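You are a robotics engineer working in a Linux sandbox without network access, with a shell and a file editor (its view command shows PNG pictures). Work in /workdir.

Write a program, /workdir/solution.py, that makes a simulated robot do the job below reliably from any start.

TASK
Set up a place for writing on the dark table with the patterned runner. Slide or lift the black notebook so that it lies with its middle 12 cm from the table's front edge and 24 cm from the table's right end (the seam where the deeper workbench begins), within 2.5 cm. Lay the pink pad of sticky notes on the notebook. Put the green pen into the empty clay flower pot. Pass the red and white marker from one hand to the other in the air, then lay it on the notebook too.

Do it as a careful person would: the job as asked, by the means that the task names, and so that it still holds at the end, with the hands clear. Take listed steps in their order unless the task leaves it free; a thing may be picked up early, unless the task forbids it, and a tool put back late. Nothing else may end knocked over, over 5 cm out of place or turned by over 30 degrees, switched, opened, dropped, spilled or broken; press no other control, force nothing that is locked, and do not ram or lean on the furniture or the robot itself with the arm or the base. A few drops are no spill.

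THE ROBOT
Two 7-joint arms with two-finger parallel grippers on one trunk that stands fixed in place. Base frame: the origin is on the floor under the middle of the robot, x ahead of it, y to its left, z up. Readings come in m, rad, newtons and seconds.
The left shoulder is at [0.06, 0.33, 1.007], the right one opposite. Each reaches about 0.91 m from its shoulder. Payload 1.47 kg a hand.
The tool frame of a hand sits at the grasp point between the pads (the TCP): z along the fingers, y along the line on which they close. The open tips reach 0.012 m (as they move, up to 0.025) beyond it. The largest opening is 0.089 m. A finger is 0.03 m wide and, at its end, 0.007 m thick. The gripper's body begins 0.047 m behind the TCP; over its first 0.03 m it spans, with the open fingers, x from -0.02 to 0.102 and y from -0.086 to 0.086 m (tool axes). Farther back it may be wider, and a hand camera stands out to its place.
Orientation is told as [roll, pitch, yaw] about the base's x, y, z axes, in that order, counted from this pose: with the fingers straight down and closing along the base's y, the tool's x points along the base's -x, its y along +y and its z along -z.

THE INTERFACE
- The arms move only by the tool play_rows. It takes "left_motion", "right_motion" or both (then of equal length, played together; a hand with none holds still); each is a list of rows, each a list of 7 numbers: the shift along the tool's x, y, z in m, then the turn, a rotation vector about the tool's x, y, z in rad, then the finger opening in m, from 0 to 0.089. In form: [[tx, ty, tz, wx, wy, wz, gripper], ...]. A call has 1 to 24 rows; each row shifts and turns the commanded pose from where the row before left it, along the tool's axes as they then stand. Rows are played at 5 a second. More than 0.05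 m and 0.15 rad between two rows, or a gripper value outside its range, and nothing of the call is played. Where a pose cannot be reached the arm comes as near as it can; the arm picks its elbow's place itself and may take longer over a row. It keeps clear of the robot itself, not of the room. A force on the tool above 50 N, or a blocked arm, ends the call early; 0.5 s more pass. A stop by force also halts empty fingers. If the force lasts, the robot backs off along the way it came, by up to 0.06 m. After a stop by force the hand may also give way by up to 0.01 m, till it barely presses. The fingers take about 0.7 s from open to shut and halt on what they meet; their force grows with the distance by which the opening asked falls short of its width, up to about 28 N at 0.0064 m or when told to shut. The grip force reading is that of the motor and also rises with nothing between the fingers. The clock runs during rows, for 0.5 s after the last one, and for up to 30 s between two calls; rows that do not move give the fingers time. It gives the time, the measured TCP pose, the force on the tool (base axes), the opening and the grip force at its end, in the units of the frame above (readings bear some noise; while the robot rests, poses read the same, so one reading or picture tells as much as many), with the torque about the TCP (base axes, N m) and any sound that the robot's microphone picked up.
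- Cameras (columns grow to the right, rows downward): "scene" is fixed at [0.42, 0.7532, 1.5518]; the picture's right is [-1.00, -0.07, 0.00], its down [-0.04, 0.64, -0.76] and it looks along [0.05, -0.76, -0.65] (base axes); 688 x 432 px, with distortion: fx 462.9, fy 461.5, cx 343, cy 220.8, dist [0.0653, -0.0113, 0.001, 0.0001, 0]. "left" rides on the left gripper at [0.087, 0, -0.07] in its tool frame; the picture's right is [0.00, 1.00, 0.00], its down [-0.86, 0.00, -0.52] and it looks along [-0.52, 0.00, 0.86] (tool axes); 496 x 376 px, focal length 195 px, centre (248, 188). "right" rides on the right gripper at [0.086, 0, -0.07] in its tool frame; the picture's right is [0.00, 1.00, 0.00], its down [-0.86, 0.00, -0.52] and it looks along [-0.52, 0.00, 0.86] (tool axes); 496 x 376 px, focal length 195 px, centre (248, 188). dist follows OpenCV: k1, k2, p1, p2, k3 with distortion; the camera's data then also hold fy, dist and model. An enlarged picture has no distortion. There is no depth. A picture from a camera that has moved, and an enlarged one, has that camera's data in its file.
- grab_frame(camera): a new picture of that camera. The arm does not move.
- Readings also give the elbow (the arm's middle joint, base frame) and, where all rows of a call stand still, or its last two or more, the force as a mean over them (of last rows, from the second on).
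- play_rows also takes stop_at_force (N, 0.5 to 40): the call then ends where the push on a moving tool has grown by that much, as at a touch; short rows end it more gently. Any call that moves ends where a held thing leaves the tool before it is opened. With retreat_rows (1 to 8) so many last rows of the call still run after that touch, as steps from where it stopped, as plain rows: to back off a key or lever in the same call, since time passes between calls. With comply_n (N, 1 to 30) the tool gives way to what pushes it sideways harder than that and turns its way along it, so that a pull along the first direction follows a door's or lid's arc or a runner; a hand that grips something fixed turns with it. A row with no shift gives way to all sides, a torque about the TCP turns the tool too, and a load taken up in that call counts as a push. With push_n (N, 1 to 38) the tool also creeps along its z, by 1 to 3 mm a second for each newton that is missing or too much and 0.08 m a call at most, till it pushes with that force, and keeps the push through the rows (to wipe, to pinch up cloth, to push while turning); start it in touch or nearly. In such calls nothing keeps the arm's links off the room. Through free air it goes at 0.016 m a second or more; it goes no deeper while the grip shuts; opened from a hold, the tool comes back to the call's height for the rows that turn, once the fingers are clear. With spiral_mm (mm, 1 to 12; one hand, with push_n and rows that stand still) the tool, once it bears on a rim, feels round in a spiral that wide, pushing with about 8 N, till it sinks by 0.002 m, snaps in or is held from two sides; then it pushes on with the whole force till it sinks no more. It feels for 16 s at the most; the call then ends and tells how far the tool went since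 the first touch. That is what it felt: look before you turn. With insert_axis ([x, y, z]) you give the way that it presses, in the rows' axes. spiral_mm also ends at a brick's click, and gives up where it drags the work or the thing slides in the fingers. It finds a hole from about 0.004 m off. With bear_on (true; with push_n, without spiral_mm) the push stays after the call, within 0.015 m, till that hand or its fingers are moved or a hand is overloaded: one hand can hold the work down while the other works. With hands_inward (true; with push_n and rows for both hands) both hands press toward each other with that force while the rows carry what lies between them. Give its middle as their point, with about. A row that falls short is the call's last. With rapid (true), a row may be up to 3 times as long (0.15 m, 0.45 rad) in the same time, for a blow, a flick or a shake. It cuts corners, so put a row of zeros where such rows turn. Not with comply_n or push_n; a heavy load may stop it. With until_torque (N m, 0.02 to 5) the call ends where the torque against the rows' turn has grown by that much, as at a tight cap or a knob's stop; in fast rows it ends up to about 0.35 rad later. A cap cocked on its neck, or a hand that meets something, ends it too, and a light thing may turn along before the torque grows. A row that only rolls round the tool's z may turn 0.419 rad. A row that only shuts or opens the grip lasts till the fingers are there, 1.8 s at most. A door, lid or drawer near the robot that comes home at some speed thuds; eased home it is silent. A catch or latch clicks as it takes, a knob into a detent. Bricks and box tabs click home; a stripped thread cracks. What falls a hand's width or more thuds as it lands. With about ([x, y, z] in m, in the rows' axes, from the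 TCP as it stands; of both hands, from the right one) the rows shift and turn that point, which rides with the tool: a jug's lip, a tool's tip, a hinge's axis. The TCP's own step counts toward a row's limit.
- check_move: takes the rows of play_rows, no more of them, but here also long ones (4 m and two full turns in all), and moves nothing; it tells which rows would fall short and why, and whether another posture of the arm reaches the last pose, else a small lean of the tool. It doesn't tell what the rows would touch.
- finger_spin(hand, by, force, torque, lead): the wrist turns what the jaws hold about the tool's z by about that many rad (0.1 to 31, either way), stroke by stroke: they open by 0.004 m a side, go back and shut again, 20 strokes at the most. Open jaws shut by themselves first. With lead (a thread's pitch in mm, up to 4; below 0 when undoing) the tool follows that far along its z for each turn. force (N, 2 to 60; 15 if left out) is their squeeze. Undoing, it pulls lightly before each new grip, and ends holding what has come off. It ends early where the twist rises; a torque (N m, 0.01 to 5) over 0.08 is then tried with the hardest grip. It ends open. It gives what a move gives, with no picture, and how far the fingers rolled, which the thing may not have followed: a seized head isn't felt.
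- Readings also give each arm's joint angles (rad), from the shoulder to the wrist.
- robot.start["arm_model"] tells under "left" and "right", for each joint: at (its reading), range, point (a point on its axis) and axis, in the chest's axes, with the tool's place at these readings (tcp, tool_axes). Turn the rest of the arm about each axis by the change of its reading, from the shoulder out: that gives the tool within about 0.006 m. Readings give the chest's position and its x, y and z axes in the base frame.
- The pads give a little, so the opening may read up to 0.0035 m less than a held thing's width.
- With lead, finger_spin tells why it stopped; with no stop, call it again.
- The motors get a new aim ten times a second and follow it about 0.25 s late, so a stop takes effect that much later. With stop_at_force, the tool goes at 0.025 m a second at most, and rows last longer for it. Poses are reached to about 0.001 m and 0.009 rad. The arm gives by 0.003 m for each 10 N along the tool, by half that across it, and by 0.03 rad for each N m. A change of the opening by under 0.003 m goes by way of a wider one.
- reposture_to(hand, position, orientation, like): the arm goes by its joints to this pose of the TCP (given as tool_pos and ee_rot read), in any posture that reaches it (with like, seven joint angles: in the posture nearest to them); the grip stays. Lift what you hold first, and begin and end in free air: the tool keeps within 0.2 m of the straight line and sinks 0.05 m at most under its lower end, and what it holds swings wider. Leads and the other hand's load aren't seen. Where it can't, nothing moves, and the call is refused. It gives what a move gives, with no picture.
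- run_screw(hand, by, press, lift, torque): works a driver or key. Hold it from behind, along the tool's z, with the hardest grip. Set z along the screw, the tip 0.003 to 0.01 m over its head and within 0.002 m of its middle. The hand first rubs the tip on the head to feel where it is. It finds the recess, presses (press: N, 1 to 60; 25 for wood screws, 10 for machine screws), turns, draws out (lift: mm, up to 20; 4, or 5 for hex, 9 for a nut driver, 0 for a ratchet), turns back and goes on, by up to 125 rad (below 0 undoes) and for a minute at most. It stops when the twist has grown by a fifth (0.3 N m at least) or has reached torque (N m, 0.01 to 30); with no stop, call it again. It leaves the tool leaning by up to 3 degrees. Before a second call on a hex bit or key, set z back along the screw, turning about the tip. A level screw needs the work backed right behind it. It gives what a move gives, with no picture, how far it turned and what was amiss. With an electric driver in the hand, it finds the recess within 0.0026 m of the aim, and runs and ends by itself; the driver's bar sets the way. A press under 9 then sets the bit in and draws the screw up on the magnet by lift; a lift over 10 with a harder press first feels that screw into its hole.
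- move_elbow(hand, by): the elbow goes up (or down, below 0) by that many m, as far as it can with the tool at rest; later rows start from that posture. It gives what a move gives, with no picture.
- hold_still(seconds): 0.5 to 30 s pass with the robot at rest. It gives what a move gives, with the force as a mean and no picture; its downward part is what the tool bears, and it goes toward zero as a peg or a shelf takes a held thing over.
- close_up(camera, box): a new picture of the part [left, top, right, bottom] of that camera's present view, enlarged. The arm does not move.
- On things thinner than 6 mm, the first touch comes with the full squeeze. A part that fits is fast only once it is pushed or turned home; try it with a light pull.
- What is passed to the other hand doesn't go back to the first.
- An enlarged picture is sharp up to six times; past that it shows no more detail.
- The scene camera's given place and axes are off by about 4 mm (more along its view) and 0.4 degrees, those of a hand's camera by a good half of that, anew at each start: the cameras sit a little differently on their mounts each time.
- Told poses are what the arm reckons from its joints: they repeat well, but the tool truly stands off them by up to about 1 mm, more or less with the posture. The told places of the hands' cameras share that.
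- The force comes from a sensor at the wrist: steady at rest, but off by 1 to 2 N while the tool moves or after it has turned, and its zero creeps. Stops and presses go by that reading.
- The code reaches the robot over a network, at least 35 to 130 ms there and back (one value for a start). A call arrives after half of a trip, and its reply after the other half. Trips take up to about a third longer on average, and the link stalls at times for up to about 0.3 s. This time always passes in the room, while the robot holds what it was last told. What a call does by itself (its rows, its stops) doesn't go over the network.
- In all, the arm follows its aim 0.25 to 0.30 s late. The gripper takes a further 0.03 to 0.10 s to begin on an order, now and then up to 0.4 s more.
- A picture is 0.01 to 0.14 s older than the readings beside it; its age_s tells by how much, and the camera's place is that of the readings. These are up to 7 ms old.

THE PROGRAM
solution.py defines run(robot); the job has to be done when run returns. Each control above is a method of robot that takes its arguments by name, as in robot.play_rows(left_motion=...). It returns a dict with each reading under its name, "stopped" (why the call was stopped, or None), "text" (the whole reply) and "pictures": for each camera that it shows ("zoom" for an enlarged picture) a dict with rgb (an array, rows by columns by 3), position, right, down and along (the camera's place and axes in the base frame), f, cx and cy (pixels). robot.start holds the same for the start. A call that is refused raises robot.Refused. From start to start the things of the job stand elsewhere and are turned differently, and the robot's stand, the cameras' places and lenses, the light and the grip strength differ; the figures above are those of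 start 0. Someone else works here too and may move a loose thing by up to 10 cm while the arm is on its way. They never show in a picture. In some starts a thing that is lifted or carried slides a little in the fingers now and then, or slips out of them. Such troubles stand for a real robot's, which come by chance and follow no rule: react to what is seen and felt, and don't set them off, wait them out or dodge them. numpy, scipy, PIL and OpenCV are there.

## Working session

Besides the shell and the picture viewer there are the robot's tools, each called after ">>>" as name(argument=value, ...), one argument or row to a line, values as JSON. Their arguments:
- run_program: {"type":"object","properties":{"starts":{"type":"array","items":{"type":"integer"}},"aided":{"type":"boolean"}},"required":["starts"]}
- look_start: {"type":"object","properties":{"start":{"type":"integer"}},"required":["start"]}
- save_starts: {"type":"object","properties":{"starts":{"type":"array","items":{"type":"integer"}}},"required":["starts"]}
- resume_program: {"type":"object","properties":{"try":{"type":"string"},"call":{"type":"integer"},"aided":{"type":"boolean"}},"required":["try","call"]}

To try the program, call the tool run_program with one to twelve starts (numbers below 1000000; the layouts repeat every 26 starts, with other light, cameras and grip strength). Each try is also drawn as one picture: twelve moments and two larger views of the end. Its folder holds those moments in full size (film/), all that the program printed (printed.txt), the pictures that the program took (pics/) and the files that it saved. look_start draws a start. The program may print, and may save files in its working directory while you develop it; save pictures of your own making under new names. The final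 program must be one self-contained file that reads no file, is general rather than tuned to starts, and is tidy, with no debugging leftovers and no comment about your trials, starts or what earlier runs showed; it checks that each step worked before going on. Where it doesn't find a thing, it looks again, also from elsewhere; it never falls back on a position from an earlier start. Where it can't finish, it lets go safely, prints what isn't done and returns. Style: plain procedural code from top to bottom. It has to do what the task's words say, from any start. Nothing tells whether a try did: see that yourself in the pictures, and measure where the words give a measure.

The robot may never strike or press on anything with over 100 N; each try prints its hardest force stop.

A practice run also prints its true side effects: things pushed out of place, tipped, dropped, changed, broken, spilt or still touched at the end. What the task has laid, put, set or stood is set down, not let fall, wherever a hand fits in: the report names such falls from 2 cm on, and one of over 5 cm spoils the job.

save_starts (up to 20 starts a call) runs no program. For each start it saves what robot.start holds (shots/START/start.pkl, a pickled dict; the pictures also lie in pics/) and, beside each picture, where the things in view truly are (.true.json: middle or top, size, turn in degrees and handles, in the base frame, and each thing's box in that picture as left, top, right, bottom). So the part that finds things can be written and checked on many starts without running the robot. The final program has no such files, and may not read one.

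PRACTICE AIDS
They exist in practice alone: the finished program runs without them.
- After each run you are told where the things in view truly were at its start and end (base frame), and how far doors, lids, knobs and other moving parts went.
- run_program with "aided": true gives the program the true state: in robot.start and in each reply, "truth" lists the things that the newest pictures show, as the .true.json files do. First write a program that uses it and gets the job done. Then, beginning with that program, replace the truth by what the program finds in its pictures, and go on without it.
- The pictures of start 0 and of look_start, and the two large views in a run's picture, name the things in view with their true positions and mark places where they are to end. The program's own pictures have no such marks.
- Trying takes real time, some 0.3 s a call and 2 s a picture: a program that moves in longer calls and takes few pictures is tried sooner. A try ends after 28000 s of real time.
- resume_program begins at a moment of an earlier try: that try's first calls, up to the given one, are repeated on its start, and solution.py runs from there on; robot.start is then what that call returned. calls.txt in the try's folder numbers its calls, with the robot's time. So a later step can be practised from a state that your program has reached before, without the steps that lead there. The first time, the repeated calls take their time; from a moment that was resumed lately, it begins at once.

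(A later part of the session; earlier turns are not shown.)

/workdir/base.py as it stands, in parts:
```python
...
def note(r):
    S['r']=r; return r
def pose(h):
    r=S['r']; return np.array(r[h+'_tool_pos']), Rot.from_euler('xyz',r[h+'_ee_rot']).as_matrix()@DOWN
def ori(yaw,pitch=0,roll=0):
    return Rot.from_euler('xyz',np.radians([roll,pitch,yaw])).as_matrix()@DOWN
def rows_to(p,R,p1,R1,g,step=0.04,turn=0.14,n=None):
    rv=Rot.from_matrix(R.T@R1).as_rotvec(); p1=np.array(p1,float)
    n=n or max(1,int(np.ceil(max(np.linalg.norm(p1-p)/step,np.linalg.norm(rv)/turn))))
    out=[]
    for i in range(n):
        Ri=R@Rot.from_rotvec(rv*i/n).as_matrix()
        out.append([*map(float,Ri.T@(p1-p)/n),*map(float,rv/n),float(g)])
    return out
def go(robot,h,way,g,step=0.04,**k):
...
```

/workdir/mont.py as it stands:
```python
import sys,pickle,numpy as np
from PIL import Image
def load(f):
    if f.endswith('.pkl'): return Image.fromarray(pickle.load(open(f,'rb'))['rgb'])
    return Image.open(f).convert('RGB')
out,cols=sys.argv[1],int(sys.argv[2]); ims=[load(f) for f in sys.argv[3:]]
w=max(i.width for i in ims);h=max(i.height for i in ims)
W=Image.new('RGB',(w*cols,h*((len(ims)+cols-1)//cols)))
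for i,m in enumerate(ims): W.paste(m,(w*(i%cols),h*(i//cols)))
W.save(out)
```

>>> run_program(
  starts=[2,3,4,7,11,24],
  aided=true,
)

```text
start 2: the program ran to its end; ended at 37 s after 25 calls; force stops 0; side effects: none; picture: runs/005_start2/film.png
truly, at the start (base frame, m): black notebook middle [0.5, 0.071, 0.909], turned 0.0 degrees; dark table top top [0.54, -0.22, 0.9], turned -90.0 degrees; sticky notes middle [0.635, 0.105, 0.905], turned 88.0 degrees; pen middle [0.546, 0.331, 0.905], turned -15.0 degrees; clay plant pot middle [0.661, -0.018, 0.95], turned 99.0 degrees; marker pen middle [0.676, -0.212, 0.909], turned 84.0 degrees; notebook cover middle [0.501, 0.071, 0.917], turned to -0.0 degrees (shut 0.0, open 178.0); bottle opener middle [0.505, -0.396, 0.906], turned -146.0 degrees; elastic band middle [0.552, 0.071, 0.918], slid to -0.0 (shut 0.0, open 0.029)
truly, at the end (base frame, m): black notebook middle [0.5, 0.071, 0.909], turned 0.0 degrees; dark table top top [0.54, -0.22, 0.9], turned -90.0 degrees; sticky notes middle [0.635, 0.105, 0.905], turned 88.0 degrees; pen middle [0.546, 0.331, 0.905], turned -15.0 degrees; clay plant pot middle [0.661, -0.018, 0.95], turned 99.0 degrees; marker pen middle [0.676, -0.212, 0.909], turned 84.0 degrees; notebook cover middle [0.501, 0.071, 0.917], turned to -0.0 degrees (shut 0.0, open 178.0); elastic band middle [0.552, 0.071, 0.918], slid to -0.0 (shut 0.0, open 0.029); hex driver middle [0.566, 0.393, 0.908], turned -86.0 degrees; narrow battery strap middle [0.687, 0.251, 0.903], turned -95.0 degrees; red battery lead middle [0.72, 0.37, 0.992]; black battery lead middle [0.725, 0.369, 0.995]; bottle opener middle [0.505, -0.396, 0.906], turned -146.0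 degrees; hex driver middle [0.565, 0.411, 0.908], turned -88.0 degrees; narrow battery strap middle [0.702, 0.242, 0.903], turned -93.0 degrees; balance lead middle [0.726, 0.36, 0.979]
truly, parts that move: notebook cover turns from 0 (shut) to 178 (open) degrees: -0 at the start, -0 to -0 on the way, -0 at the end; elastic band slides from 0 (shut) to 29 (open) mm: -0 at the start, -0 to -0 on the way, -0 at the end; carton outer flap turns from 0 (shut) to 110 (open) degrees: 112 at the start, 112 to 112 on the way, 112 at the end; carton inner flap turns from 0 (shut) to 110 (open) degrees: 122 at the start, 122 to 122 on the way, 122 at the end; toadstool garden turns from 0 (shut) to 360 (open) degrees: -0 at the start, -0 to -0 on the way, -0 at the end; winding key turns from 0 (shut) to 190 (open) degrees: -0 at the start, -0 to -0 on the way, -0 at the end; key ring turns from -5 (shut) to 150 (open) degrees: -0.5 at the start, -0.5 to -0.5 on the way, -0.5 at the end; carton inner flap turns from 0 (shut) to 110 (open) degrees: 122 at the start, 122 to 122 on the way, 122 at the end
right t 2.0 err [-0.0003  0.0003 -0.0001] 0.0057 F [-1.0, -0.7, -1.1] w 0.0888 q [1.072, -0.878, -0.07, 2.225, -0.852, 1.429, -1.99]
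left t 4.1 err [ 0.0006 -0.0001 -0.0004] 0.0029 F [0.5, -0.9, -0.8] w 0.0888 q [0.579, -0.937, 0.098, 2.288, -0.571, 1.196, -2.26]
right t 7.6 err [-0.0003 -0.0013  0.0014] 0.0055 F [1.8, -0.9, 0.4] w 0.0888 q [0.674, 0.312, -1.178, 1.229, 0.824, 1.963, -1.833]
right t 10.9 err [ 0.0006  0.     -0.0001] 0.0076 F [2.8, -3.0, -0.3] w 0.0888 q [0.506, -0.379, -0.354, 2.077, -0.26, 0.892, 0.257]
right t 15.9 err [-0.0007 -0.0004 -0.0005] 0.0031 F [0.3, -0.4, 0.3] w 0.0888 q [0.248, 0.768, -0.503, 0.365, 0.518, 2.279, -2.667]
right t 17.8 err [0.     0.     0.0001] 0.0041 F [0.4, -0.7, -0.6] w 0.0405 q [0.956, 0.37, -0.838, 1.48, 0.063, 1.257, -2.196]
right t 20.6 err [-0.0008  0.0005  0.0002] 0.007 F [1.1, -0.9, -0.4] w 0.0888 q [0.859, -0.522, -0.768, 1.655, -0.375, 1.857, -1.525]
left t 24.0 err [-0.0008  0.0006  0.0011] 0.0054 F [-0.1, 1.1, -0.5] w 0.0888 q [0.269, 0.134, -0.456, 1.307, 0.6, 1.778, -1.646]
left t 27.4 err [-0.0005 -0.0006 -0.0019] 0.0097 F [0.1, 0.7, -0.2] w 0.0888 q [0.075, 0.73, 0.344, 0.436, -0.063, 2.201, -2.463]
left t 28.9 err [0.0009 0.0016 0.001 ] 0.0082 F [0.4, 1.1, -0.2] w 0.0888 q [0.122, 0.353, 0.45, 1.276, -0.037, 1.684, -2.414]
left t 30.8 err [-0.0001 -0.001   0.    ] 0.002 F [0.4, 0.2, -1.1] w 0.0888 q [0.183, 0.55, 0.304, 1.103, -0.157, 1.51, -1.902]
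left t 32.9 err [-0.0011 -0.0005  0.0002] 0.003 F [-0.3, 0.6, -1.0] w 0.0888 q [-0.152, 0.023, 0.154, 1.862, -0.005, 1.257, -2.091]
left t 36.9 err [0.0006 0.001  0.0003] 0.0037 F [0.7, 0.5, -2.0] w 0.0888 q [-0.183, -0.494, 0.422, 2.143, 0.086, 0.927, 0.216]

start 3: the program ran to its end; ended at 39 s after 25 calls; force stops 0; side effects: none; picture: runs/005_start3/film.png
truly, at the start (base frame, m): black notebook middle [0.5, 0.071, 0.909], turned 0.0 degrees; dark table top top [0.54, -0.22, 0.9], turned -90.0 degrees; sticky notes middle [0.669, 0.137, 0.905], turned 168.0 degrees; pen middle [0.578, 0.258, 0.905], turned -121.0 degrees; clay plant pot middle [0.674, -0.006, 0.95], turned 120.0 degrees; marker pen middle [0.684, -0.193, 0.909], turned 80.0 degrees; notebook cover middle [0.501, 0.071, 0.917], turned to -0.0 degrees (shut 0.0, open 178.0); elastic band middle [0.553, 0.071, 0.918], slid to -0.0 (shut 0.0, open 0.029); hex driver middle [0.566, 0.392, 0.908], turned -86.0 degrees; key ring middle [0.536, -0.375, 0.903], turned to -0.5 degrees (shut -5.0, open 150.0); bottle opener middle [0.505, -0.396, 0.906], turned -146.0 degrees; hex driver middle [0.565, 0.411, 0.908], turned -88.0 degrees; hex driver middle [0.564, 0.43, 0.908], turned -88.0 degrees
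truly, at the end (base frame, m): black notebook middle [0.5, 0.071, 0.909], turned 0.0 degrees; dark table top top [0.54, -0.22, 0.9], turned -90.0 degrees; sticky notes middle [0.669, 0.137, 0.905], turned 168.0 degrees; pen middle [0.578, 0.258, 0.905], turned -121.0 degrees; clay plant pot middle [0.674, -0.006, 0.95], turned 120.0 degrees; marker pen middle [0.684, -0.193, 0.909], turned 80.0 degrees; notebook cover middle [0.501, 0.071, 0.917], turned to -0.0 degrees (shut 0.0, open 178.0); elastic band middle [0.553, 0.071, 0.918], slid to -0.0 (shut 0.0, open 0.029); hex driver middle [0.566, 0.392, 0.908], turned -86.0 degrees; narrow battery strap middle [0.687, 0.251, 0.903], turned -95.0 degrees; red battery lead middle [0.72, 0.37, 0.992]; black battery lead middle [0.725, 0.369, 0.995]; hex driver middle [0.565, 0.411, 0.908], turned -88.0 degrees; bottle opener middle [0.505, -0.396, 0.906], turned -146.0 degrees; narrow battery strap middle [0.702, 0.241, 0.903], turned -93.0 degrees; balance lead middle [0.726, 0.36, 0.979]
truly, parts that move: notebook cover turns from 0 (shut) to 178 (open) degrees: -0 at the start, -0 to -0 on the way, -0 at the end; elastic band slides from 0 (shut) to 29 (open) mm: -0 at the start, -0 to -0 on the way, -0 at the end; key ring turns from -5 (shut) to 150 (open) degrees: -0.5 at the start, -0.5 to -0.5 on the way, -0.5 at the end; carton outer flap turns from 0 (shut) to 110 (open) degrees: 112 at the start, 112 to 112 on the way, 112 at the end; carton inner flap turns from 0 (shut) to 110 (open) degrees: 122 at the start, 122 to 122 on the way, 122 at the end; toadstool garden turns from 0 (shut) to 360 (open) degrees: -0 at the start, -0 to -0 on the way, -0 at the end; winding key turns from 0 (shut) to 190 (open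) degrees: -0 at the start, -0 to -0 on the way, -0 at the end; carton inner flap turns from 0 (shut) to 110 (open) degrees: 122 at the start, 122 to 122 on the way, 122 at the end
right t 2.0 err [-0.0006 -0.0004  0.    ] 0.0055 F [0.4, -0.5, -1.0] w 0.0888 q [0.808, -0.88, 0.037, 2.246, -0.707, 1.297, -2.105]
left t 4.2 err [-0.0003  0.0006 -0.0004] 0.0049 F [-0.6, 0.4, -0.6] w 0.0888 q [0.867, -0.923, -0.016, 2.264, -0.754, 1.335, -2.112]
right t 7.8 err [ 0.0006 -0.0008  0.0001] 0.0042 F [-0.1, 3.2, -1.4] w 0.0888 q [0.435, 0.209, -0.792, 1.251, 0.686, 1.878, -1.761]
right t 11.0 err [-0.0005  0.0004  0.0004] 0.0049 F [-0.6, 4.1, -2.0] w 0.0888 q [0.305, -0.36, -0.19, 2.079, -0.161, 0.881, 0.183]
right t 16.0 err [-0.0001 -0.001  -0.0002] 0.0036 F [-0.1, 0.9, -0.3] w 0.0888 q [0.229, 0.726, -0.337, 0.429, 0.379, 2.238, -2.649]
right t 18.0 err [-0.0007  0.0008 -0.0006] 0.0038 F [0.2, 1.8, -1.0] w 0.0404 q [0.794, 0.377, -0.613, 1.41, -0.007, 1.281, -2.121]
right t 20.7 err [ 0.0005  0.0004 -0.0002] 0.0036 F [-0.4, 2.6, -0.8] w 0.0888 q [0.648, -0.433, -0.679, 1.658, -0.272, 1.815, -1.625]
left t 25.0 err [-0.0004 -0.0009  0.0007] 0.0073 F [-1.2, -3.0, 0.9] w 0.0888 q [0.565, 0.162, -0.806, 1.311, 0.665, 1.801, -1.686]
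left t 28.5 err [-0.0016  0.0011 -0.0016] 0.0052 F [-0.4, -1.0, 0.3] w 0.0888 q [0.216, 0.782, -0.25, 0.323, 0.358, 2.269, -2.573]
left t 31.2 err [0.0019 0.0007 0.0015] 0.005 F [-0.2, -0.6, 0.4] w 0.0888 q [0.588, 0.333, -0.169, 1.269, 0.154, 1.693, -2.532]
left t 33.2 err [ 0.     -0.0002 -0.0007] 0.0095 F [-0.5, -1.5, -0.1] w 0.0888 q [0.443, 0.677, -0.269, 0.894, 0.171, 1.592, -2.129]
left t 34.9 err [-0.0004 -0.001   0.0009] 0.0048 F [-1.2, -1.5, 1.1] w 0.0888 q [0.525, 0.162, -0.419, 1.705, 0.068, 1.286, -2.0]
left t 38.8 err [ 0.0009  0.0002 -0.0004] 0.0075 F [-1.6, -3.7, 1.6] w 0.0888 q [0.389, -0.436, -0.017, 2.138, -0.251, 0.946, 0.471]

start 4: the program ran to its end; ended at 36 s after 25 calls; force stops 0; side effects: none; picture: runs/005_start4/film.png
truly, at the start (base frame, m): black notebook middle [0.55, 0.121, 0.909], turned 0.0 degrees; dark table top top [0.59, -0.17, 0.9], turned -90.0 degrees; sticky notes middle [0.692, 0.192, 0.905], turned 170.0 degrees; pen middle [0.645, 0.341, 0.905], turned -72.0 degrees; clay plant pot middle [0.699, 0.042, 0.95], turned 88.0 degrees; marker pen middle [0.74, -0.342, 0.909], turned 54.0 degrees; notebook cover middle [0.551, 0.121, 0.917], turned to -0.0 degrees (shut 0.0, open 178.0); elastic band middle [0.603, 0.121, 0.918], slid to -0.0 (shut 0.0, open 0.029); bottle opener middle [0.555, -0.346, 0.906], turned -146.0 degrees
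truly, at the end (base frame, m): black notebook middle [0.55, 0.121, 0.909], turned 0.0 degrees; dark table top top [0.59, -0.17, 0.9], turned -90.0 degrees; sticky notes middle [0.692, 0.192, 0.905], turned 170.0 degrees; pen middle [0.645, 0.341, 0.905], turned -72.0 degrees; clay plant pot middle [0.699, 0.042, 0.95], turned 88.0 degrees; marker pen middle [0.74, -0.342, 0.909], turned 54.0 degrees; notebook cover middle [0.551, 0.121, 0.917], turned to -0.0 degrees (shut 0.0, open 178.0); elastic band middle [0.603, 0.121, 0.918], slid to -0.0 (shut 0.0, open 0.029); hex driver middle [0.616, 0.442, 0.908], turned -86.0 degrees; bottle opener middle [0.555, -0.346, 0.906], turned -146.0 degrees; narrow battery strap middle [0.737, 0.301, 0.903], turned -95.0 degrees; hex driver middle [0.615, 0.461, 0.908], turned -88.0 degrees; narrow battery strap middle [0.752, 0.291, 0.903], turned -93.0 degrees; key ring middle [0.586, -0.325, 0.903], turned to -0.5 degrees (shut -5.0, open 150.0); hex driver middle [0.614, 0.48, 0.908], turned -88.0 degrees; narrow battery strap middle [0.766, 0.3, 0.903], turned -93.0 degrees
truly, parts that move: notebook cover turns from 0 (shut) to 178 (open) degrees: -0 at the start, -0 to -0 on the way, -0 at the end; elastic band slides from 0 (shut) to 29 (open) mm: -0 at the start, -0 to -0 on the way, -0 at the end; carton outer flap turns from 0 (shut) to 110 (open) degrees: 112 at the start, 112 to 112 on the way, 112 at the end; toadstool garden turns from 0 (shut) to 360 (open) degrees: -0 at the start, -0 to -0 on the way, -0 at the end; winding key turns from 0 (shut) to 190 (open) degrees: -0 at the start, -0 to -0 on the way, -0 at the end; carton inner flap turns from 0 (shut) to 110 (open) degrees: 122 at the start, 122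 to 122 on the way, 122 at the end; key ring turns from -5 (shut) to 150 (open) degrees: -0.5 at the start, -0.5 to -0.5 on the way, -0.5 at the end; kitchen scale tare button slides from 0 (shut) to 2 (open) mm: -0 at the start, -0 to -0 on the way, -0 at the end
right t 2.0 err [ 0.      0.0004 -0.0001] 0.0049 F [-0.1, 0.4, 0.1] w 0.0888 q [0.586, -0.897, 0.134, 2.265, -0.571, 1.199, -2.215]
left t 4.1 err [0.0006 0.0001 0.    ] 0.0054 F [0.3, 0.0, 0.3] w 0.0888 q [0.653, -0.927, 0.068, 2.278, -0.621, 1.232, -2.217]
right t 7.8 err [-0.0005 -0.0018 -0.0002] 0.0054 F [-0.2, 0.6, 0.6] w 0.0888 q [0.229, 0.175, -0.532, 1.262, 0.634, 1.85, -1.73]
right t 10.9 err [-0.0003 -0.0009  0.    ] 0.0045 F [-0.5, 0.1, 0.5] w 0.0888 q [0.084, -0.354, -0.007, 2.084, -0.061, 0.871, 0.106]
right t 15.8 err [-0.0011  0.0015 -0.0004] 0.0051 F [0.0, 0.3, -0.1] w 0.0888 q [0.162, 0.698, -0.07, 0.466, 0.197, 2.208, -2.595]
right t 18.5 err [ 0.0003 -0.0001  0.0007] 0.0029 F [-0.1, -0.2, 0.3] w 0.0399 q [0.161, 0.445, -0.157, 1.248, -0.127, 1.276, -2.304]
right t 21.0 err [ 0.0001  0.     -0.0006] 0.0032 F [-0.1, 0.1, 0.1] w 0.0888 q [0.028, -0.314, -0.274, 1.669, -0.084, 1.775, -1.819]
left t 24.4 err [-0.0001 -0.0011  0.0025] 0.0097 F [1.4, 0.5, 0.9] w 0.0888 q [0.346, 0.143, -0.545, 1.3, 0.618, 1.787, -1.66]
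left t 27.0 err [-0.0019  0.0009 -0.0024] 0.0041 F [0.5, 0.1, 0.1] w 0.0888 q [0.241, 0.717, -0.253, 0.449, 0.333, 2.215, -2.592]
left t 28.5 err [ 0.0016 -0.0005  0.001 ] 0.0034 F [0.6, 0.2, 0.0] w 0.0888 q [0.536, 0.464, -0.29, 1.087, 0.204, 1.766, -2.676]
left t 30.3 err [-0.0004  0.     -0.0005] 0.0093 F [1.3, 0.8, -0.1] w 0.0888 q [0.382, 0.742, -0.374, 0.801, 0.257, 1.634, -2.244]
left t 31.8 err [-0.0009 -0.0008  0.0006] 0.0066 F [1.4, 0.4, 0.1] w 0.0888 q [0.382, 0.417, -0.524, 1.396, 0.204, 1.379, -2.232]
left t 36.1 err [ 0.0012  0.0003 -0.0001] 0.0031 F [2.1, 0.9, 0.3] w 0.0888 q [0.449, -0.438, -0.066, 2.138, -0.276, 0.951, 0.487]

start 7: the program ran to its end; ended at 36 s after 25 calls; force stops 0; side effects: none; picture: runs/005_start7/film.png
truly, at the start (base frame, m): black notebook middle [0.45, 0.071, 0.909], turned 0.0 degrees; dark table top top [0.49, -0.22, 0.9], turned -90.0 degrees; sticky notes middle [0.57, 0.25, 0.905], turned -29.0 degrees; pen middle [0.425, 0.278, 0.905], turned 91.0 degrees; clay plant pot middle [0.601, -0.006, 0.95], turned 99.0 degrees; marker pen middle [0.694, -0.242, 0.909], turned -146.0 degrees; notebook cover middle [0.451, 0.071, 0.917], turned to -0.0 degrees (shut 0.0, open 178.0); elastic band middle [0.503, 0.071, 0.918], slid to -0.0 (shut 0.0, open 0.029)
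truly, at the end (base frame, m): black notebook middle [0.45, 0.071, 0.909], turned 0.0 degrees; dark table top top [0.49, -0.22, 0.9], turned -90.0 degrees; sticky notes middle [0.57, 0.25, 0.905], turned -29.0 degrees; pen middle [0.425, 0.278, 0.905], turned 91.0 degrees; clay plant pot middle [0.601, -0.006, 0.95], turned 99.0 degrees; marker pen middle [0.694, -0.242, 0.909], turned -146.0 degrees; elastic band middle [0.503, 0.071, 0.918], slid to -0.0 (shut 0.0, open 0.029); notebook cover middle [0.451, 0.071, 0.917], turned to -0.0 degrees (shut 0.0, open 178.0); lettuce leaf middle [0.781, 0.206, 1.118], turned -90.0 degrees; red battery lead middle [0.67, 0.37, 0.992]; black battery lead middle [0.675, 0.369, 0.995]; narrow battery strap middle [0.637, 0.251, 0.903], turned -95.0 degrees; balance lead middle [0.676, 0.36, 0.979]; narrow battery strap middle [0.652, 0.241, 0.903], turned -93.0 degrees; pack A white balance plug middle [0.67, 0.384, 0.978], turned 15.0 degrees; narrow battery strap middle [0.666, 0.25, 0.903], turned -93.0 degrees
truly, parts that move: notebook cover turns from 0 (shut) to 178 (open) degrees: -0 at the start, -0 to -0 on the way, -0 at the end; elastic band slides from 0 (shut) to 29 (open) mm: -0 at the start, -0 to -0 on the way, -0 at the end; carton outer flap turns from 0 (shut) to 110 (open) degrees: 112 at the start, 112 to 112 on the way, 112 at the end; carton inner flap turns from 0 (shut) to 110 (open) degrees: 122 at the start, 122 to 122 on the way, 122 at the end; toadstool garden turns from 0 (shut) to 360 (open) degrees: -0 at the start, -0 to -0 on the way, -0 at the end; winding key turns from 0 (shut) to 190 (open) degrees: -0 at the start, -0 to -0 on the way, -0 at the end; key ring turns from -5 (shut)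 to 150 (open) degrees: -0.5 at the start, -0.5 to -0.5 on the way, -0.5 at the end; carton inner flap turns from 0 (shut) to 110 (open) degrees: 122 at the start, 122 to 122 on the way, 122 at the end
right t 2.0 err [ 0.     -0.0002  0.0002] 0.0066 F [-0.4, -1.0, 1.2] w 0.0888 q [0.571, -0.895, 0.14, 2.26, -0.557, 1.199, -2.229]
left t 4.1 err [ 0.0001  0.0007 -0.0003] 0.0044 F [0.5, 1.3, -1.3] w 0.0888 q [0.532, -0.944, 0.115, 2.293, -0.534, 1.176, -2.288]
right t 7.7 err [ 0.0002 -0.0008  0.0001] 0.006 F [0.1, 3.5, 2.2] w 0.0888 q [0.215, 0.171, -0.511, 1.267, 0.628, 1.843, -1.728]
right t 10.7 err [ 0.0004  0.0004 -0.0004] 0.0006 F [-1.1, 3.5, 3.6] w 0.0888 q [0.073, -0.351, 0.003, 2.08, -0.051, 0.871, 0.098]
right t 15.6 err [-0.0003 -0.0002  0.0003] 0.0055 F [0.6, 2.2, -0.1] w 0.0888 q [0.157, 0.677, -0.058, 0.499, 0.187, 2.189, -2.594]
right t 17.5 err [-0.0007 -0.0003 -0.0006] 0.0058 F [-0.2, 0.8, 2.1] w 0.0404 q [0.475, 0.319, -0.302, 1.435, -0.133, 1.26, -2.129]
right t 20.0 err [ 0.0004  0.0002 -0.0002] 0.0054 F [0.1, 2.8, 2.9] w 0.0884 q [0.272, -0.34, -0.45, 1.662, -0.145, 1.787, -1.758]
left t 23.5 err [-0.0001  0.0015 -0.0008] 0.0094 F [0.5, 3.2, -1.3] w 0.0888 q [0.22, 0.133, -0.4, 1.311, 0.592, 1.775, -1.641]
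left t 26.1 err [-0.0019 -0.0006 -0.0008] 0.005 F [0.2, 0.5, -0.1] w 0.0888 q [0.211, 0.752, -0.178, 0.374, 0.297, 2.243, -2.566]
left t 27.9 err [0.0018 0.0006 0.0017] 0.0064 F [0.5, 0.9, -0.1] w 0.0888 q [0.543, 0.143, -0.042, 1.52, 0.115, 1.609, -2.468]
left t 29.8 err [ 0.0008 -0.0003  0.0003] 0.0071 F [0.7, 1.9, -0.9] w 0.0888 q [0.351, 0.138, -0.209, 1.667, 0.024, 1.347, -2.22]
left t 31.3 err [-0.0005  0.0007 -0.0007] 0.0059 F [1.1, 2.7, -1.3] w 0.0888 q [0.335, -0.382, -0.168, 2.264, -0.065, 1.251, -1.899]
left t 35.3 err [ 0.0005 -0.0006  0.0006] 0.0051 F [0.5, 4.7, -2.1] w 0.0888 q [0.176, -0.442, 0.148, 2.138, -0.129, 0.934, 0.38]

start 11: the program ran to its end; ended at 38 s after 25 calls; force stops 0; side effects: none; picture: runs/005_start11/film.png
truly, at the start (base frame, m): black notebook middle [0.5, 0.121, 0.909], turned 0.0 degrees; dark table top top [0.54, -0.17, 0.9], turned -90.0 degrees; sticky notes middle [0.661, 0.184, 0.905], turned -21.0 degrees; pen middle [0.606, 0.323, 0.905], turned -41.0 degrees; clay plant pot middle [0.741, -0.087, 0.95], turned -171.0 degrees; marker pen middle [0.728, -0.226, 0.909], turned 31.0 degrees; notebook cover middle [0.501, 0.121, 0.917], turned to -0.0 degrees (shut 0.0, open 178.0); elastic band middle [0.553, 0.121, 0.918], slid to -0.0 (shut 0.0, open 0.029)
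truly, at the end (base frame, m): black notebook middle [0.5, 0.121, 0.909], turned 0.0 degrees; dark table top top [0.54, -0.17, 0.9], turned -90.0 degrees; sticky notes middle [0.661, 0.184, 0.905], turned -21.0 degrees; pen middle [0.606, 0.323, 0.905], turned -41.0 degrees; clay plant pot middle [0.741, -0.087, 0.95], turned -171.0 degrees; marker pen middle [0.728, -0.226, 0.909], turned 31.0 degrees; notebook cover middle [0.501, 0.121, 0.917], turned to -0.0 degrees (shut 0.0, open 178.0); elastic band middle [0.553, 0.121, 0.918], slid to -0.0 (shut 0.0, open 0.029); narrow battery strap middle [0.687, 0.301, 0.903], turned -95.0 degrees; bottle opener middle [0.505, -0.346, 0.906], turned -146.0 degrees; narrow battery strap middle [0.702, 0.291, 0.903], turned -93.0 degrees; lettuce leaf middle [0.831, 0.256, 1.118], turned -90.0 degrees; hex driver middle [0.566, 0.442, 0.908], turned -86.0 degrees; narrow battery strap middle [0.716, 0.3, 0.903], turned -93.0 degrees; red battery lead middle [0.72, 0.42, 0.992]; small hex key middle [0.743, 0.152, 0.901], turned -90.0 degrees
truly, parts that move: notebook cover turns from 0 (shut) to 178 (open) degrees: -0 at the start, -0 to -0 on the way, -0 at the end; elastic band slides from 0 (shut) to 29 (open) mm: -0 at the start, -0 to -0 on the way, -0 at the end; key ring turns from -5 (shut) to 150 (open) degrees: -0.5 at the start, -0.5 to -0.5 on the way, -0.5 at the end; carton outer flap turns from 0 (shut) to 110 (open) degrees: 112 at the start, 112 to 112 on the way, 112 at the end; carton inner flap turns from 0 (shut) to 110 (open) degrees: 122 at the start, 122 to 122 on the way, 122 at the end; toadstool garden turns from 0 (shut) to 360 (open) degrees: -0 at the start, -0 to -0 on the way, -0 at the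 end; winding key turns from 0 (shut) to 190 (open) degrees: -0 at the start, -0 to -0 on the way, -0 at the end; kitchen scale tare button slides from 0 (shut) to 2 (open) mm: -0 at the start, -0 to -0 on the way, -0 at the end
right t 2.1 err [ 0.     -0.0003 -0.0005] 0.0049 F [1.0, -0.2, -0.1] w 0.0889 q [0.747, -0.878, 0.065, 2.248, -0.672, 1.276, -2.131]
left t 4.4 err [-0.0001  0.      0.0006] 0.0006 F [0.0, 0.3, 0.0] w 0.0889 q [1.215, -0.939, -0.138, 2.236, -0.941, 1.527, -1.963]
right t 8.0 err [ 0.0008 -0.0006  0.0015] 0.0064 F [-1.3, -1.0, 0.8] w 0.0889 q [0.38, 0.199, -0.724, 1.251, 0.675, 1.871, -1.756]
right t 11.3 err [-0.0007  0.001  -0.0018] 0.0033 F [-1.4, -1.2, 0.7] w 0.0889 q [0.232, -0.356, -0.129, 2.086, -0.12, 0.874, 0.15]
right t 16.5 err [-0.0007 -0.0004 -0.0009] 0.002 F [-0.3, 0.0, 0.0] w 0.0889 q [0.178, 0.689, -0.127, 0.482, 0.234, 2.203, -2.606]
right t 18.4 err [ 0.0002 -0.0002  0.0017] 0.0056 F [-0.5, -0.8, 0.2] w 0.0396 q [0.433, 0.483, -0.281, 1.19, -0.087, 1.342, -2.152]
right t 21.4 err [-0.0004  0.0009 -0.0008] 0.009 F [-0.8, -0.8, 0.5] w 0.0889 q [0.255, -0.351, -0.433, 1.679, -0.147, 1.773, -1.756]
left t 25.1 err [ 0.0009  0.0006 -0.0011] 0.0019 F [0.5, 0.5, 0.5] w 0.0889 q [1.939, -0.368, -1.731, 1.339, 0.169, 1.639, -1.372]
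left t 27.8 err [-0.0022  0.0001 -0.0004] 0.0078 F [0.3, -0.1, -0.1] w 0.0889 q [3.044, -0.815, -2.019, 0.452, -0.62, 2.25, -2.3]
left t 29.7 err [0.0011 0.0003 0.0011] 0.0097 F [0.1, 0.2, 0.1] w 0.0889 q [2.569, -0.717, -1.614, 1.347, -0.574, 1.813, -2.117]
left t 31.5 err [ 0.0008 -0.0011  0.0005] 0.0056 F [-0.2, -0.2, 0.3] w 0.0889 q [2.777, -0.838, -1.918, 1.035, -0.775, 1.695, -1.766]
left t 34.0 err [0.0001 0.0002 0.0002] 0.0108 F [0.4, 0.7, 0.1] w 0.0889 q [2.135, -0.634, -1.74, 1.569, -0.635, 1.468, -1.674]
left t 38.3 err [0.001  0.0004 0.0005] 0.0068 F [0.2, 0.8, 0.0] w 0.0889 q [0.972, -0.499, -0.461, 2.115, -0.55, 1.042, 0.691]

start 24: the program ran to its end; ended at 39 s after 25 calls; force stops 0; side effects: none; picture: runs/005_start24/film.png
truly, at the start (base frame, m): black notebook middle [0.55, 0.121, 0.909], turned 0.0 degrees; dark table top top [0.59, -0.17, 0.9], turned -90.0 degrees; sticky notes middle [0.7, 0.18, 0.905], turned -90.0 degrees; pen middle [0.638, 0.326, 0.905], turned -108.0 degrees; clay plant pot middle [0.728, 0.054, 0.95], turned -93.0 degrees; marker pen middle [0.822, -0.259, 0.909], turned 79.0 degrees; notebook cover middle [0.551, 0.121, 0.917], turned to -0.0 degrees (shut 0.0, open 178.0)
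truly, at the end (base frame, m): black notebook middle [0.55, 0.121, 0.909], turned 0.0 degrees; dark table top top [0.59, -0.17, 0.9], turned -90.0 degrees; sticky notes middle [0.7, 0.18, 0.905], turned -90.0 degrees; pen middle [0.638, 0.326, 0.905], turned -108.0 degrees; clay plant pot middle [0.728, 0.054, 0.95], turned -93.0 degrees; marker pen middle [0.822, -0.259, 0.909], turned 79.0 degrees; notebook cover middle [0.551, 0.121, 0.917], turned to -0.0 degrees (shut 0.0, open 178.0); elastic band middle [0.603, 0.121, 0.918], slid to -0.0 (shut 0.0, open 0.029); hex driver middle [0.616, 0.442, 0.908], turned -86.0 degrees; bottle opener middle [0.555, -0.346, 0.906], turned -146.0 degrees; narrow battery strap middle [0.737, 0.301, 0.903], turned -95.0 degrees; hex driver middle [0.615, 0.461, 0.908], turned -88.0 degrees; narrow battery strap middle [0.752, 0.291, 0.903], turned -93.0 degrees; key ring middle [0.586, -0.325, 0.903], turned to -0.5 degrees (shut -5.0, open 150.0); hex driver middle [0.614, 0.48, 0.908], turned -88.0 degrees; narrow battery strap middle [0.766, 0.3, 0.903], turned -93.0 degrees
truly, parts that move: notebook cover turns from 0 (shut) to 178 (open) degrees: -0 at the start, -0 to -0 on the way, -0 at the end; elastic band slides from 0 (shut) to 29 (open) mm: -0 at the start, -0 to -0 on the way, -0 at the end; carton outer flap turns from 0 (shut) to 110 (open) degrees: 112 at the start, 112 to 112 on the way, 112 at the end; toadstool garden turns from 0 (shut) to 360 (open) degrees: -0 at the start, -0 to -0 on the way, -0 at the end; winding key turns from 0 (shut) to 190 (open) degrees: -0 at the start, -0 to -0 on the way, -0 at the end; carton inner flap turns from 0 (shut) to 110 (open) degrees: 122 at the start, 122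 to 122 on the way, 122 at the end; key ring turns from -5 (shut) to 150 (open) degrees: -0.5 at the start, -0.5 to -0.5 on the way, -0.5 at the end; carton inner flap turns from 0 (shut) to 110 (open) degrees: 122 at the start, 122 to 122 on the way, 122 at the end
right t 2.0 err [ 0.0001  0.0005 -0.0004] 0.0034 F [1.0, 0.1, 0.7] w 0.0888 q [0.897, -0.876, 0.002, 2.243, -0.763, 1.337, -2.058]
left t 4.1 err [0.0003 0.0002 0.    ] 0.0049 F [-0.6, -0.3, 0.0] w 0.0888 q [1.079, -0.93, -0.093, 2.251, -0.874, 1.445, -2.018]
right t 7.6 err [ 0.     -0.0009 -0.0005] 0.0047 F [-1.1, 0.6, 1.0] w 0.0888 q [0.52, 0.227, -0.909, 1.255, 0.717, 1.892, -1.778]
right t 10.7 err [-0.0005  0.0007 -0.0005] 0.0036 F [-0.9, 1.3, 2.4] w 0.0888 q [0.391, -0.368, -0.26, 2.08, -0.199, 0.885, 0.202]
right t 15.7 err [-0.0003 -0.0012 -0.001 ] 0.0068 F [0.1, -0.2, -0.5] w 0.0888 q [0.223, 0.759, -0.391, 0.374, 0.44, 2.269, -2.649]
right t 17.0 err [-0.1698  0.0312  0.074 ] 0.5608 F [-0.4, 0.2, 0.5] w 0.0405 q [0.206, 0.822, -0.374, 0.305, 0.391, 2.187, -2.587]
right t 20.0 err [ 0.001  -0.0004  0.0003] 0.0043 F [-0.5, 0.6, 1.8] w 0.0888 q [0.417, -0.361, -0.546, 1.655, -0.19, 1.798, -1.717]
left t 23.7 err [ 0.      0.0008 -0.0002] 0.0045 F [0.0, 0.0, -0.8] w 0.0888 q [0.799, 0.251, -1.157, 1.295, 0.777, 1.871, -1.744]
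left t 26.5 err [-0.002   0.001  -0.0019] 0.0052 F [0.0, 0.7, 0.5] w 0.0888 q [0.316, 0.789, -0.698, 0.358, 0.675, 2.292, -2.66]
left t 28.7 err [ 0.0003  0.0009 -0.0008] 0.0027 F [0.1, 0.0, 0.3] w 0.0888 q [0.852, 0.546, -0.817, 1.1, 0.443, 1.808, -2.815]
left t 31.5 err [ 0.     -0.0008  0.0002] 0.0045 F [0.1, -0.4, -0.2] w 0.0888 q [0.464, 0.913, -0.771, 0.583, 0.604, 1.77, -2.293]
left t 34.0 err [ 0.     -0.0009 -0.0003] 0.0042 F [0.1, -0.6, -1.1] w 0.0888 q [0.77, 0.576, -1.077, 1.405, 0.503, 1.456, -2.391]
left t 39.1 err [-0.0001  0.0005  0.0004] 0.0057 F [0.6, -0.4, -0.4] w 0.0888 q [2.042, 0.993, -2.279, 2.077, 0.894, 1.279, -0.356]
```

```bash
cd /workdir/runs/005_start24; sed -n 9,16p calls.txt; cd ../005_start3; python3 ../../mont.py ../../pics/e1.png 3 Rw.pkl R1.pkl R2.pkl R3.pkl R4.pkl L1.pkl L2.pkl L3.pkl L4.pkl L5.pkl L6.pkl Lw.pkl
```

```text
9 15.7 s play_rows
10 15.8 s grab_frame
11 17.0 s play_rows
12 17.1 s grab_frame
13 20.0 s play_rows
14 23.7 s play_rows
15 23.8 s grab_frame
16 26.5 s play_rows
```

View /workdir/pics/e1.png

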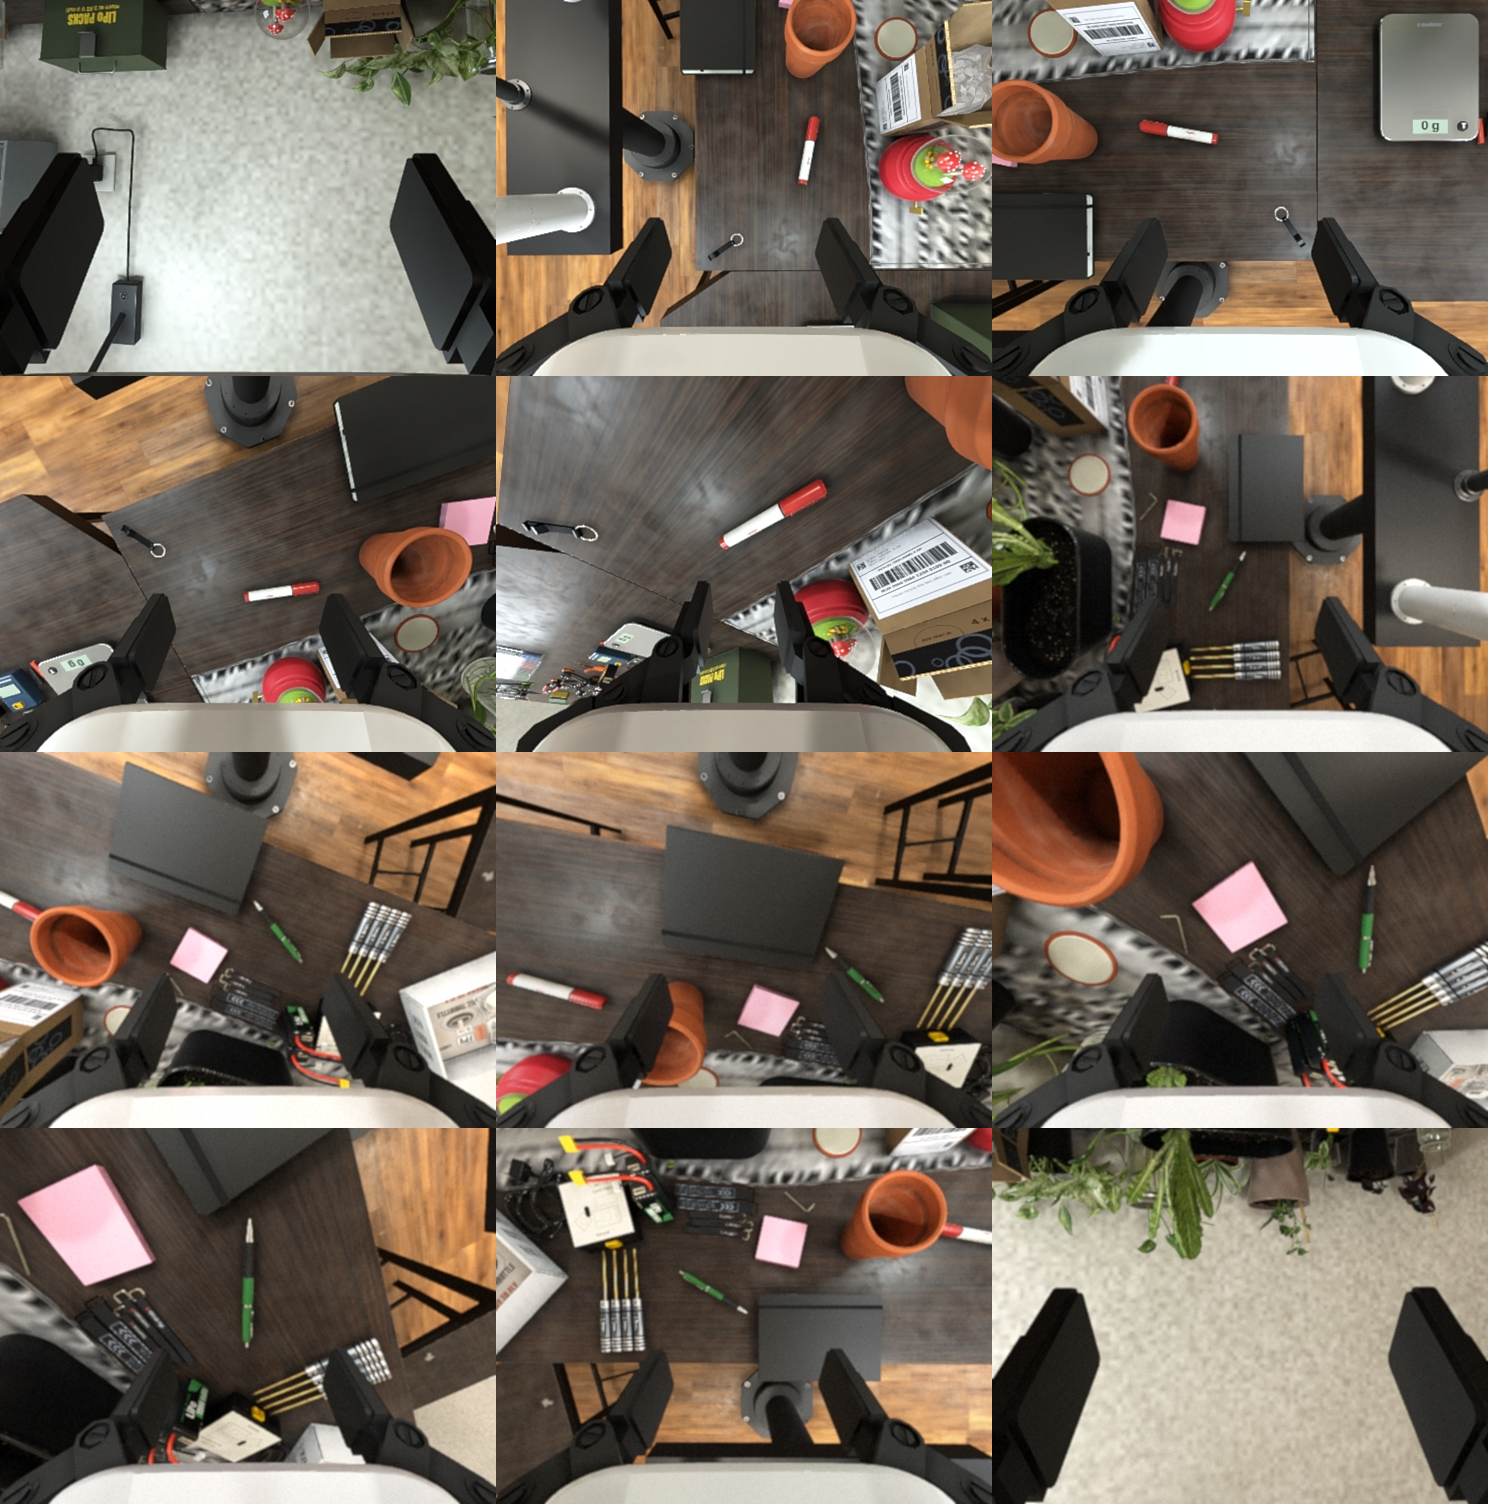

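```bash
cd /workdir; cat > ba.py <<'E'
import pickle,numpy as np,cv2,glob,itertools,time
from scipy.spatial.transform import Rotation as Rot
from scipy.optimize import least_squares
def ba(pics):
    sift=cv2.SIFT_create(contrastThreshold=0.02); F=[]
    for p in pics:
        g=cv2.cvtColor(p['rgb'],cv2.COLOR_RGB2GRAY); m=np.full(g.shape,255,'u1'); m[300:]=0; m[205:,:185]=0; m[205:,310:]=0
        k,d=sift.detectAndCompute(g,m); uv=np.array([x.pt for x in k])-0.25
        F.append((np.c_[(uv+0.5-[p['cx'],p['cy']])/p['f'],np.ones(len(uv))],d))
    M=[]
    for i,j in itertools.combinations(range(len(pics)),2):
        mm=[a for a,b in cv2.BFMatcher().knnMatch(F[i][1],F[j][1],k=2) if a.distance<0.8*b.distance]
        M.append([i,j,F[i][0][[a.queryIdx for a in mm]],F[j][0][[a.trainIdx for a in mm]]])
    def res(x,split=False):
        C=[]
        for p in pics:
            A=np.c_[p['right'],p['down'],p['along']]; C.append((p['position']+A@x[:3]*1e-3,A@Rot.from_rotvec(x[3:]*1e-3).as_matrix()))
        out=[]
        for i,j,a,b in M:
            a=a@C[i][1].T; b=b@C[j][1].T; t=C[j][0]-C[i][0]
            na=np.cross(t,a); nb=np.cross(t,b)
            out.append(195*np.sum(na*b,1)/np.sqrt(np.sum(na**2,1)+np.sum(nb**2,1)))
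        return out if split else np.r_[np.concatenate(out),x[:3]/10,x[3:]/15]
    x=np.zeros(6)
    for th in (8,1.5,0.8):
        for m,r in zip(M,res(x,True)): k=abs(r)<th; m[2]=m[2][k]; m[3]=m[3][k]
        s=least_squares(res,x,loss='soft_l1',f_scale=0.3); x=s.x
    sd=np.sqrt(np.diag(np.linalg.inv(s.jac.T@s.jac)))*np.std(s.fun)
    return x,sd,len(s.fun),np.std(s.fun)
if __name__=='__main__':
  out={}
  for d in sorted(glob.glob('runs/005_*')):
    for h,n in (('R',4),('L',6)):
        t=time.time(); x,sd,N,e=ba([pickle.load(open(f'{d}/{h}{i+1}.pkl','rb')) for i in range(n)]); out[d,h]=x
        print(d,h,x.round(1),sd.round(1),N,round(e,2),round(time.time()-t,1))
  pickle.dump(out,open('ba.pkl','wb'))
E
python3 ba.py
```

```text
runs/005_start11 R [ 0.1 -1.1  2.6 -2.6 -2.2 -2. ] [0.1 0.2 0.8 0.4 0.2 1.5] 198 0.27 0.4
runs/005_start11 L [0.  2.7 0.4 4.9 1.  1. ] [0.2 0.2 0.4 0.3 0.5 0.7] 420 0.31 0.5
runs/005_start2 R [ 1.3 -0.2  2.7  1.  -3.1 -3.1] [0.2 0.2 0.6 0.4 0.4 0.9] 222 0.3 0.4
runs/005_start2 L [ 2.5 -0.4  3.8  1.7  3.8  0.9] [0.1 0.1 0.3 0.2 0.3 0.5] 715 0.31 0.7
runs/005_start24 R [ 0.8 -1.9  4.3  1.1 -3.2  1.1] [0.3 0.2 1.  0.3 0.4 1.7] 483 0.32 0.4
runs/005_start24 L [-1.9 -0.7  4.7 -2.4 -0.3  1.6] [0.1 0.1 0.4 0.2 0.3 0.7] 495 0.27 0.5
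runs/005_start3 R [ 0.1  2.7 -0.4  1.8 -0.5  0.1] [0.2 0.2 0.6 0.3 0.4 0.8] 248 0.27 0.3
runs/005_start3 L [-1.7  0.4  0.7  1.7  0.7  1.6] [0.2 0.2 0.4 0.3 0.4 0.7] 615 0.31 0.5
runs/005_start4 R [ 2.3  0.1  2.3  1.7  0.7 -2.1] [0.2 0.2 0.3 0.3 0.2 0.8] 272 0.26 0.3
runs/005_start4 L [-0.7 -1.6 -2.   4.5  1.1 -1.7] [0.2 0.2 0.4 0.3 0.3 0.7] 651 0.32 0.5
runs/005_start7 R [-1.3 -2.4  1.5  1.5  0.7 -2.8] [0.2 0.2 0.5 0.4 0.4 0.7] 241 0.27 0.3
runs/005_start7 L [-0.4  0.1 -5.1  2.2  1.5 -0.2] [0.2 0.2 0.3 0.3 0.3 0.5] 472 0.28 0.5
```

```bash
cd /workdir; cat > data.py <<'E'
import pickle,json,glob,numpy as np,cv2
from scipy.spatial.transform import Rotation as Rot
def fix(p,x):
    A=np.c_[p['right'],p['down'],p['along']]; p=dict(p); p['position']=p['position']+A@x[:3]*1e-3
    A=A@Rot.from_rotvec(x[3:]*1e-3).as_matrix(); p['right'],p['down'],p['along']=A.T; return p
def shots():
    for s in range(26):
        T={}
        for c in ('scene','left','right'):
            for t in json.load(open(f'shots/{s}/pics/000_{c}.true.json'))['things']: T[t['name']]=t
        d=pickle.load(open(f'shots/{s}/start.pkl','rb'))
        for c in ('scene','left','right'): yield f's{s}{c}',d['pictures'][c],T
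def views():
    B=pickle.load(open('ba.pkl','rb'))
    for d in sorted(glob.glob('runs/005_*')):
        for h,n in (('R',4),('L',6)):
            for i in range(n):
                p=pickle.load(open(f'{d}/{h}{i+1}.pkl','rb')); yield f'{d[14:]}{h}{i+1}',fix(p,B[d,h]),p['truth']
def project(c,P):
    P=np.asarray(P)-c['position']; z=P@c['along']; x=P@c['right']/z; y=P@c['down']/z
    if 'dist' in c:
        k1,k2,p1,p2,k3=c['dist']; r=x*x+y*y; k=1+r*(k1+r*(k2+r*k3))
        x,y=x*k+2*p1*x*y+p2*(r+2*x*x),y*k+p1*(r+2*y*y)+2*p2*x*y
    return np.stack([c['f']*x+c['cx']-.5,c.get('fy',c['f'])*y+c['cy']-.5],-1)
def patch(c,t,L,W,res=0.001,z=None):
    a=np.radians(t['yaw']); u=np.array([np.cos(a),np.sin(a),0]); v=np.array([-u[1],u[0],0])
    U,V=np.meshgrid(np.arange(-L,L+1e-9,res),np.arange(-W,W+1e-9,res)); P=np.array(t['centre'])+U[...,None]*u+V[...,None]*v
    if z: P[...,2]=z
    return cv2.remap(c['rgb'],project(c,P).astype('f4'),None,cv2.INTER_LINEAR)
E
cat > t1.py <<'E'
from data import *
rows=[]
for n,p,T in views():
    if n[-2:]=='L5': a=patch(p,T['pen'],0.085,0.015,0.00025); rows[-1]=np.hstack([rows[-1],a])
    if n[-2:]=='R4': rows.append(patch(p,T['marker pen'],0.085,0.015,0.00025))
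im=np.vstack(rows)
for k in range(-8,9):
    for o in (340,681+340): cv2.line(im,(o+k*40,0),(o+k*40,12),(255,255,0),1); cv2.putText(im,str(k),(o+k*40+2,22),0,0.35,(255,255,0))
cv2.imwrite('pics/e1.png',im[...,::-1])
E
python3 t1.py
```

```text
(no output)
```

View /workdir/pics/e1.png

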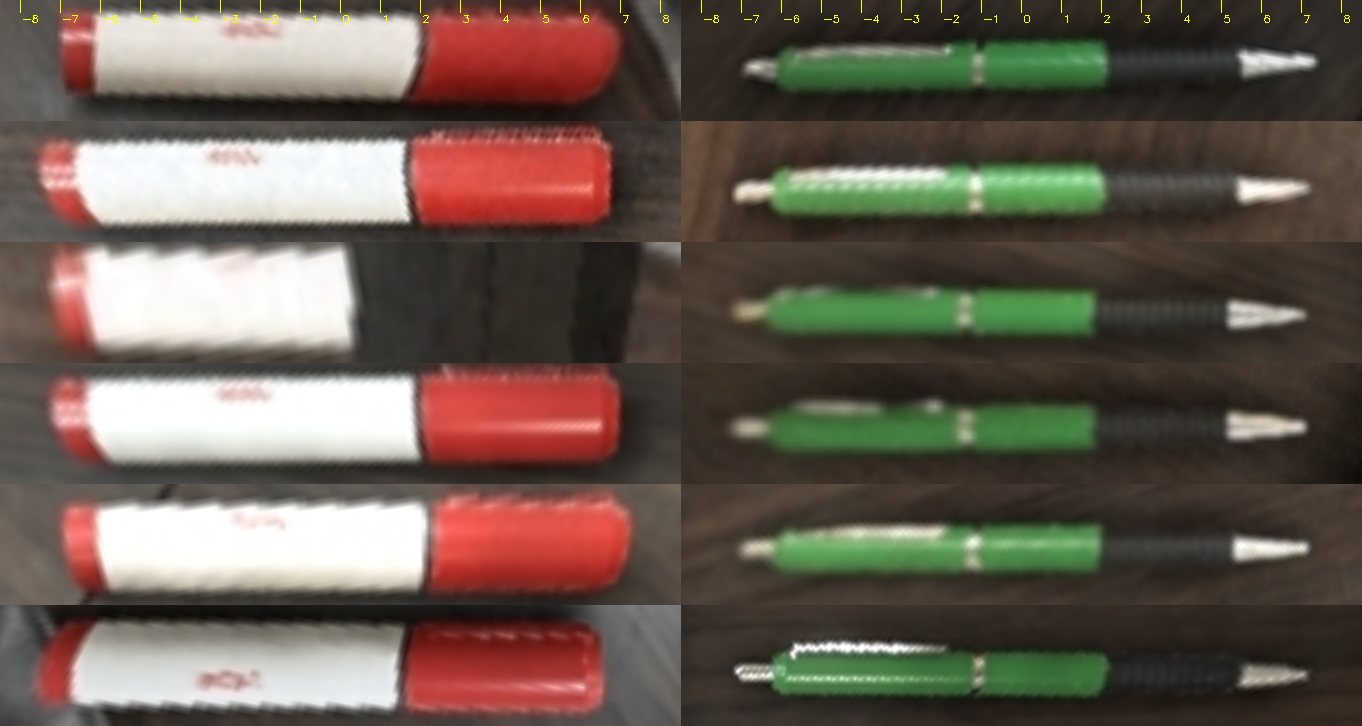

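```bash
cd /workdir; cat base.py > solution.py; cat >> solution.py <<'E'
def run(robot):
    note(robot.hold_still(seconds=0.5))
    p,R=pose('right'); tgt=[0.782,-0.259,1.06]
    print(robot.check_move(right_motion=rows_to(p,R,tgt,ori(-45,-15),0.04))['text'])
    r=go(robot,'right',[(tgt,ori(-45,-15))],0.04); print(r['text'].split('chest axes')[1], r['stopped'])
    r=go(robot,'right',[(tgt,ori(-45,-15))],0.04); print(r['text'].split('chest axes')[1], r['stopped'])
    for yaw,p in ((270,[0.5,-0.3,1.15]),(90,[0.5,-0.3,1.15]),(330,[0.6,-0.2,1.12])):
        az=np.arctan2(p[1]+0.33,p[0]-0.06)
        r=note(robot.reposture_to(hand='right',position=p,orientation=[0,0,float(np.radians((yaw+180)%360-180))],like=[az,0.2,0,1.3,0,1.5,-(np.radians(yaw-180)-az)]))
        print(r['time_s'],r['right_tool_pos'],r['right_ee_rot'],r['right_joint angles'],r['text'].split('chest axes')[1])
    # does a call start from the commanded or the measured pose?
    for i in range(6):
        r=note(robot.play_rows(right_motion=[[0,0,0,0,0,0,0.04]])); print(r['right_tool_pos'],r['right_ee_rot'])
E
```

```text
(no output)
```

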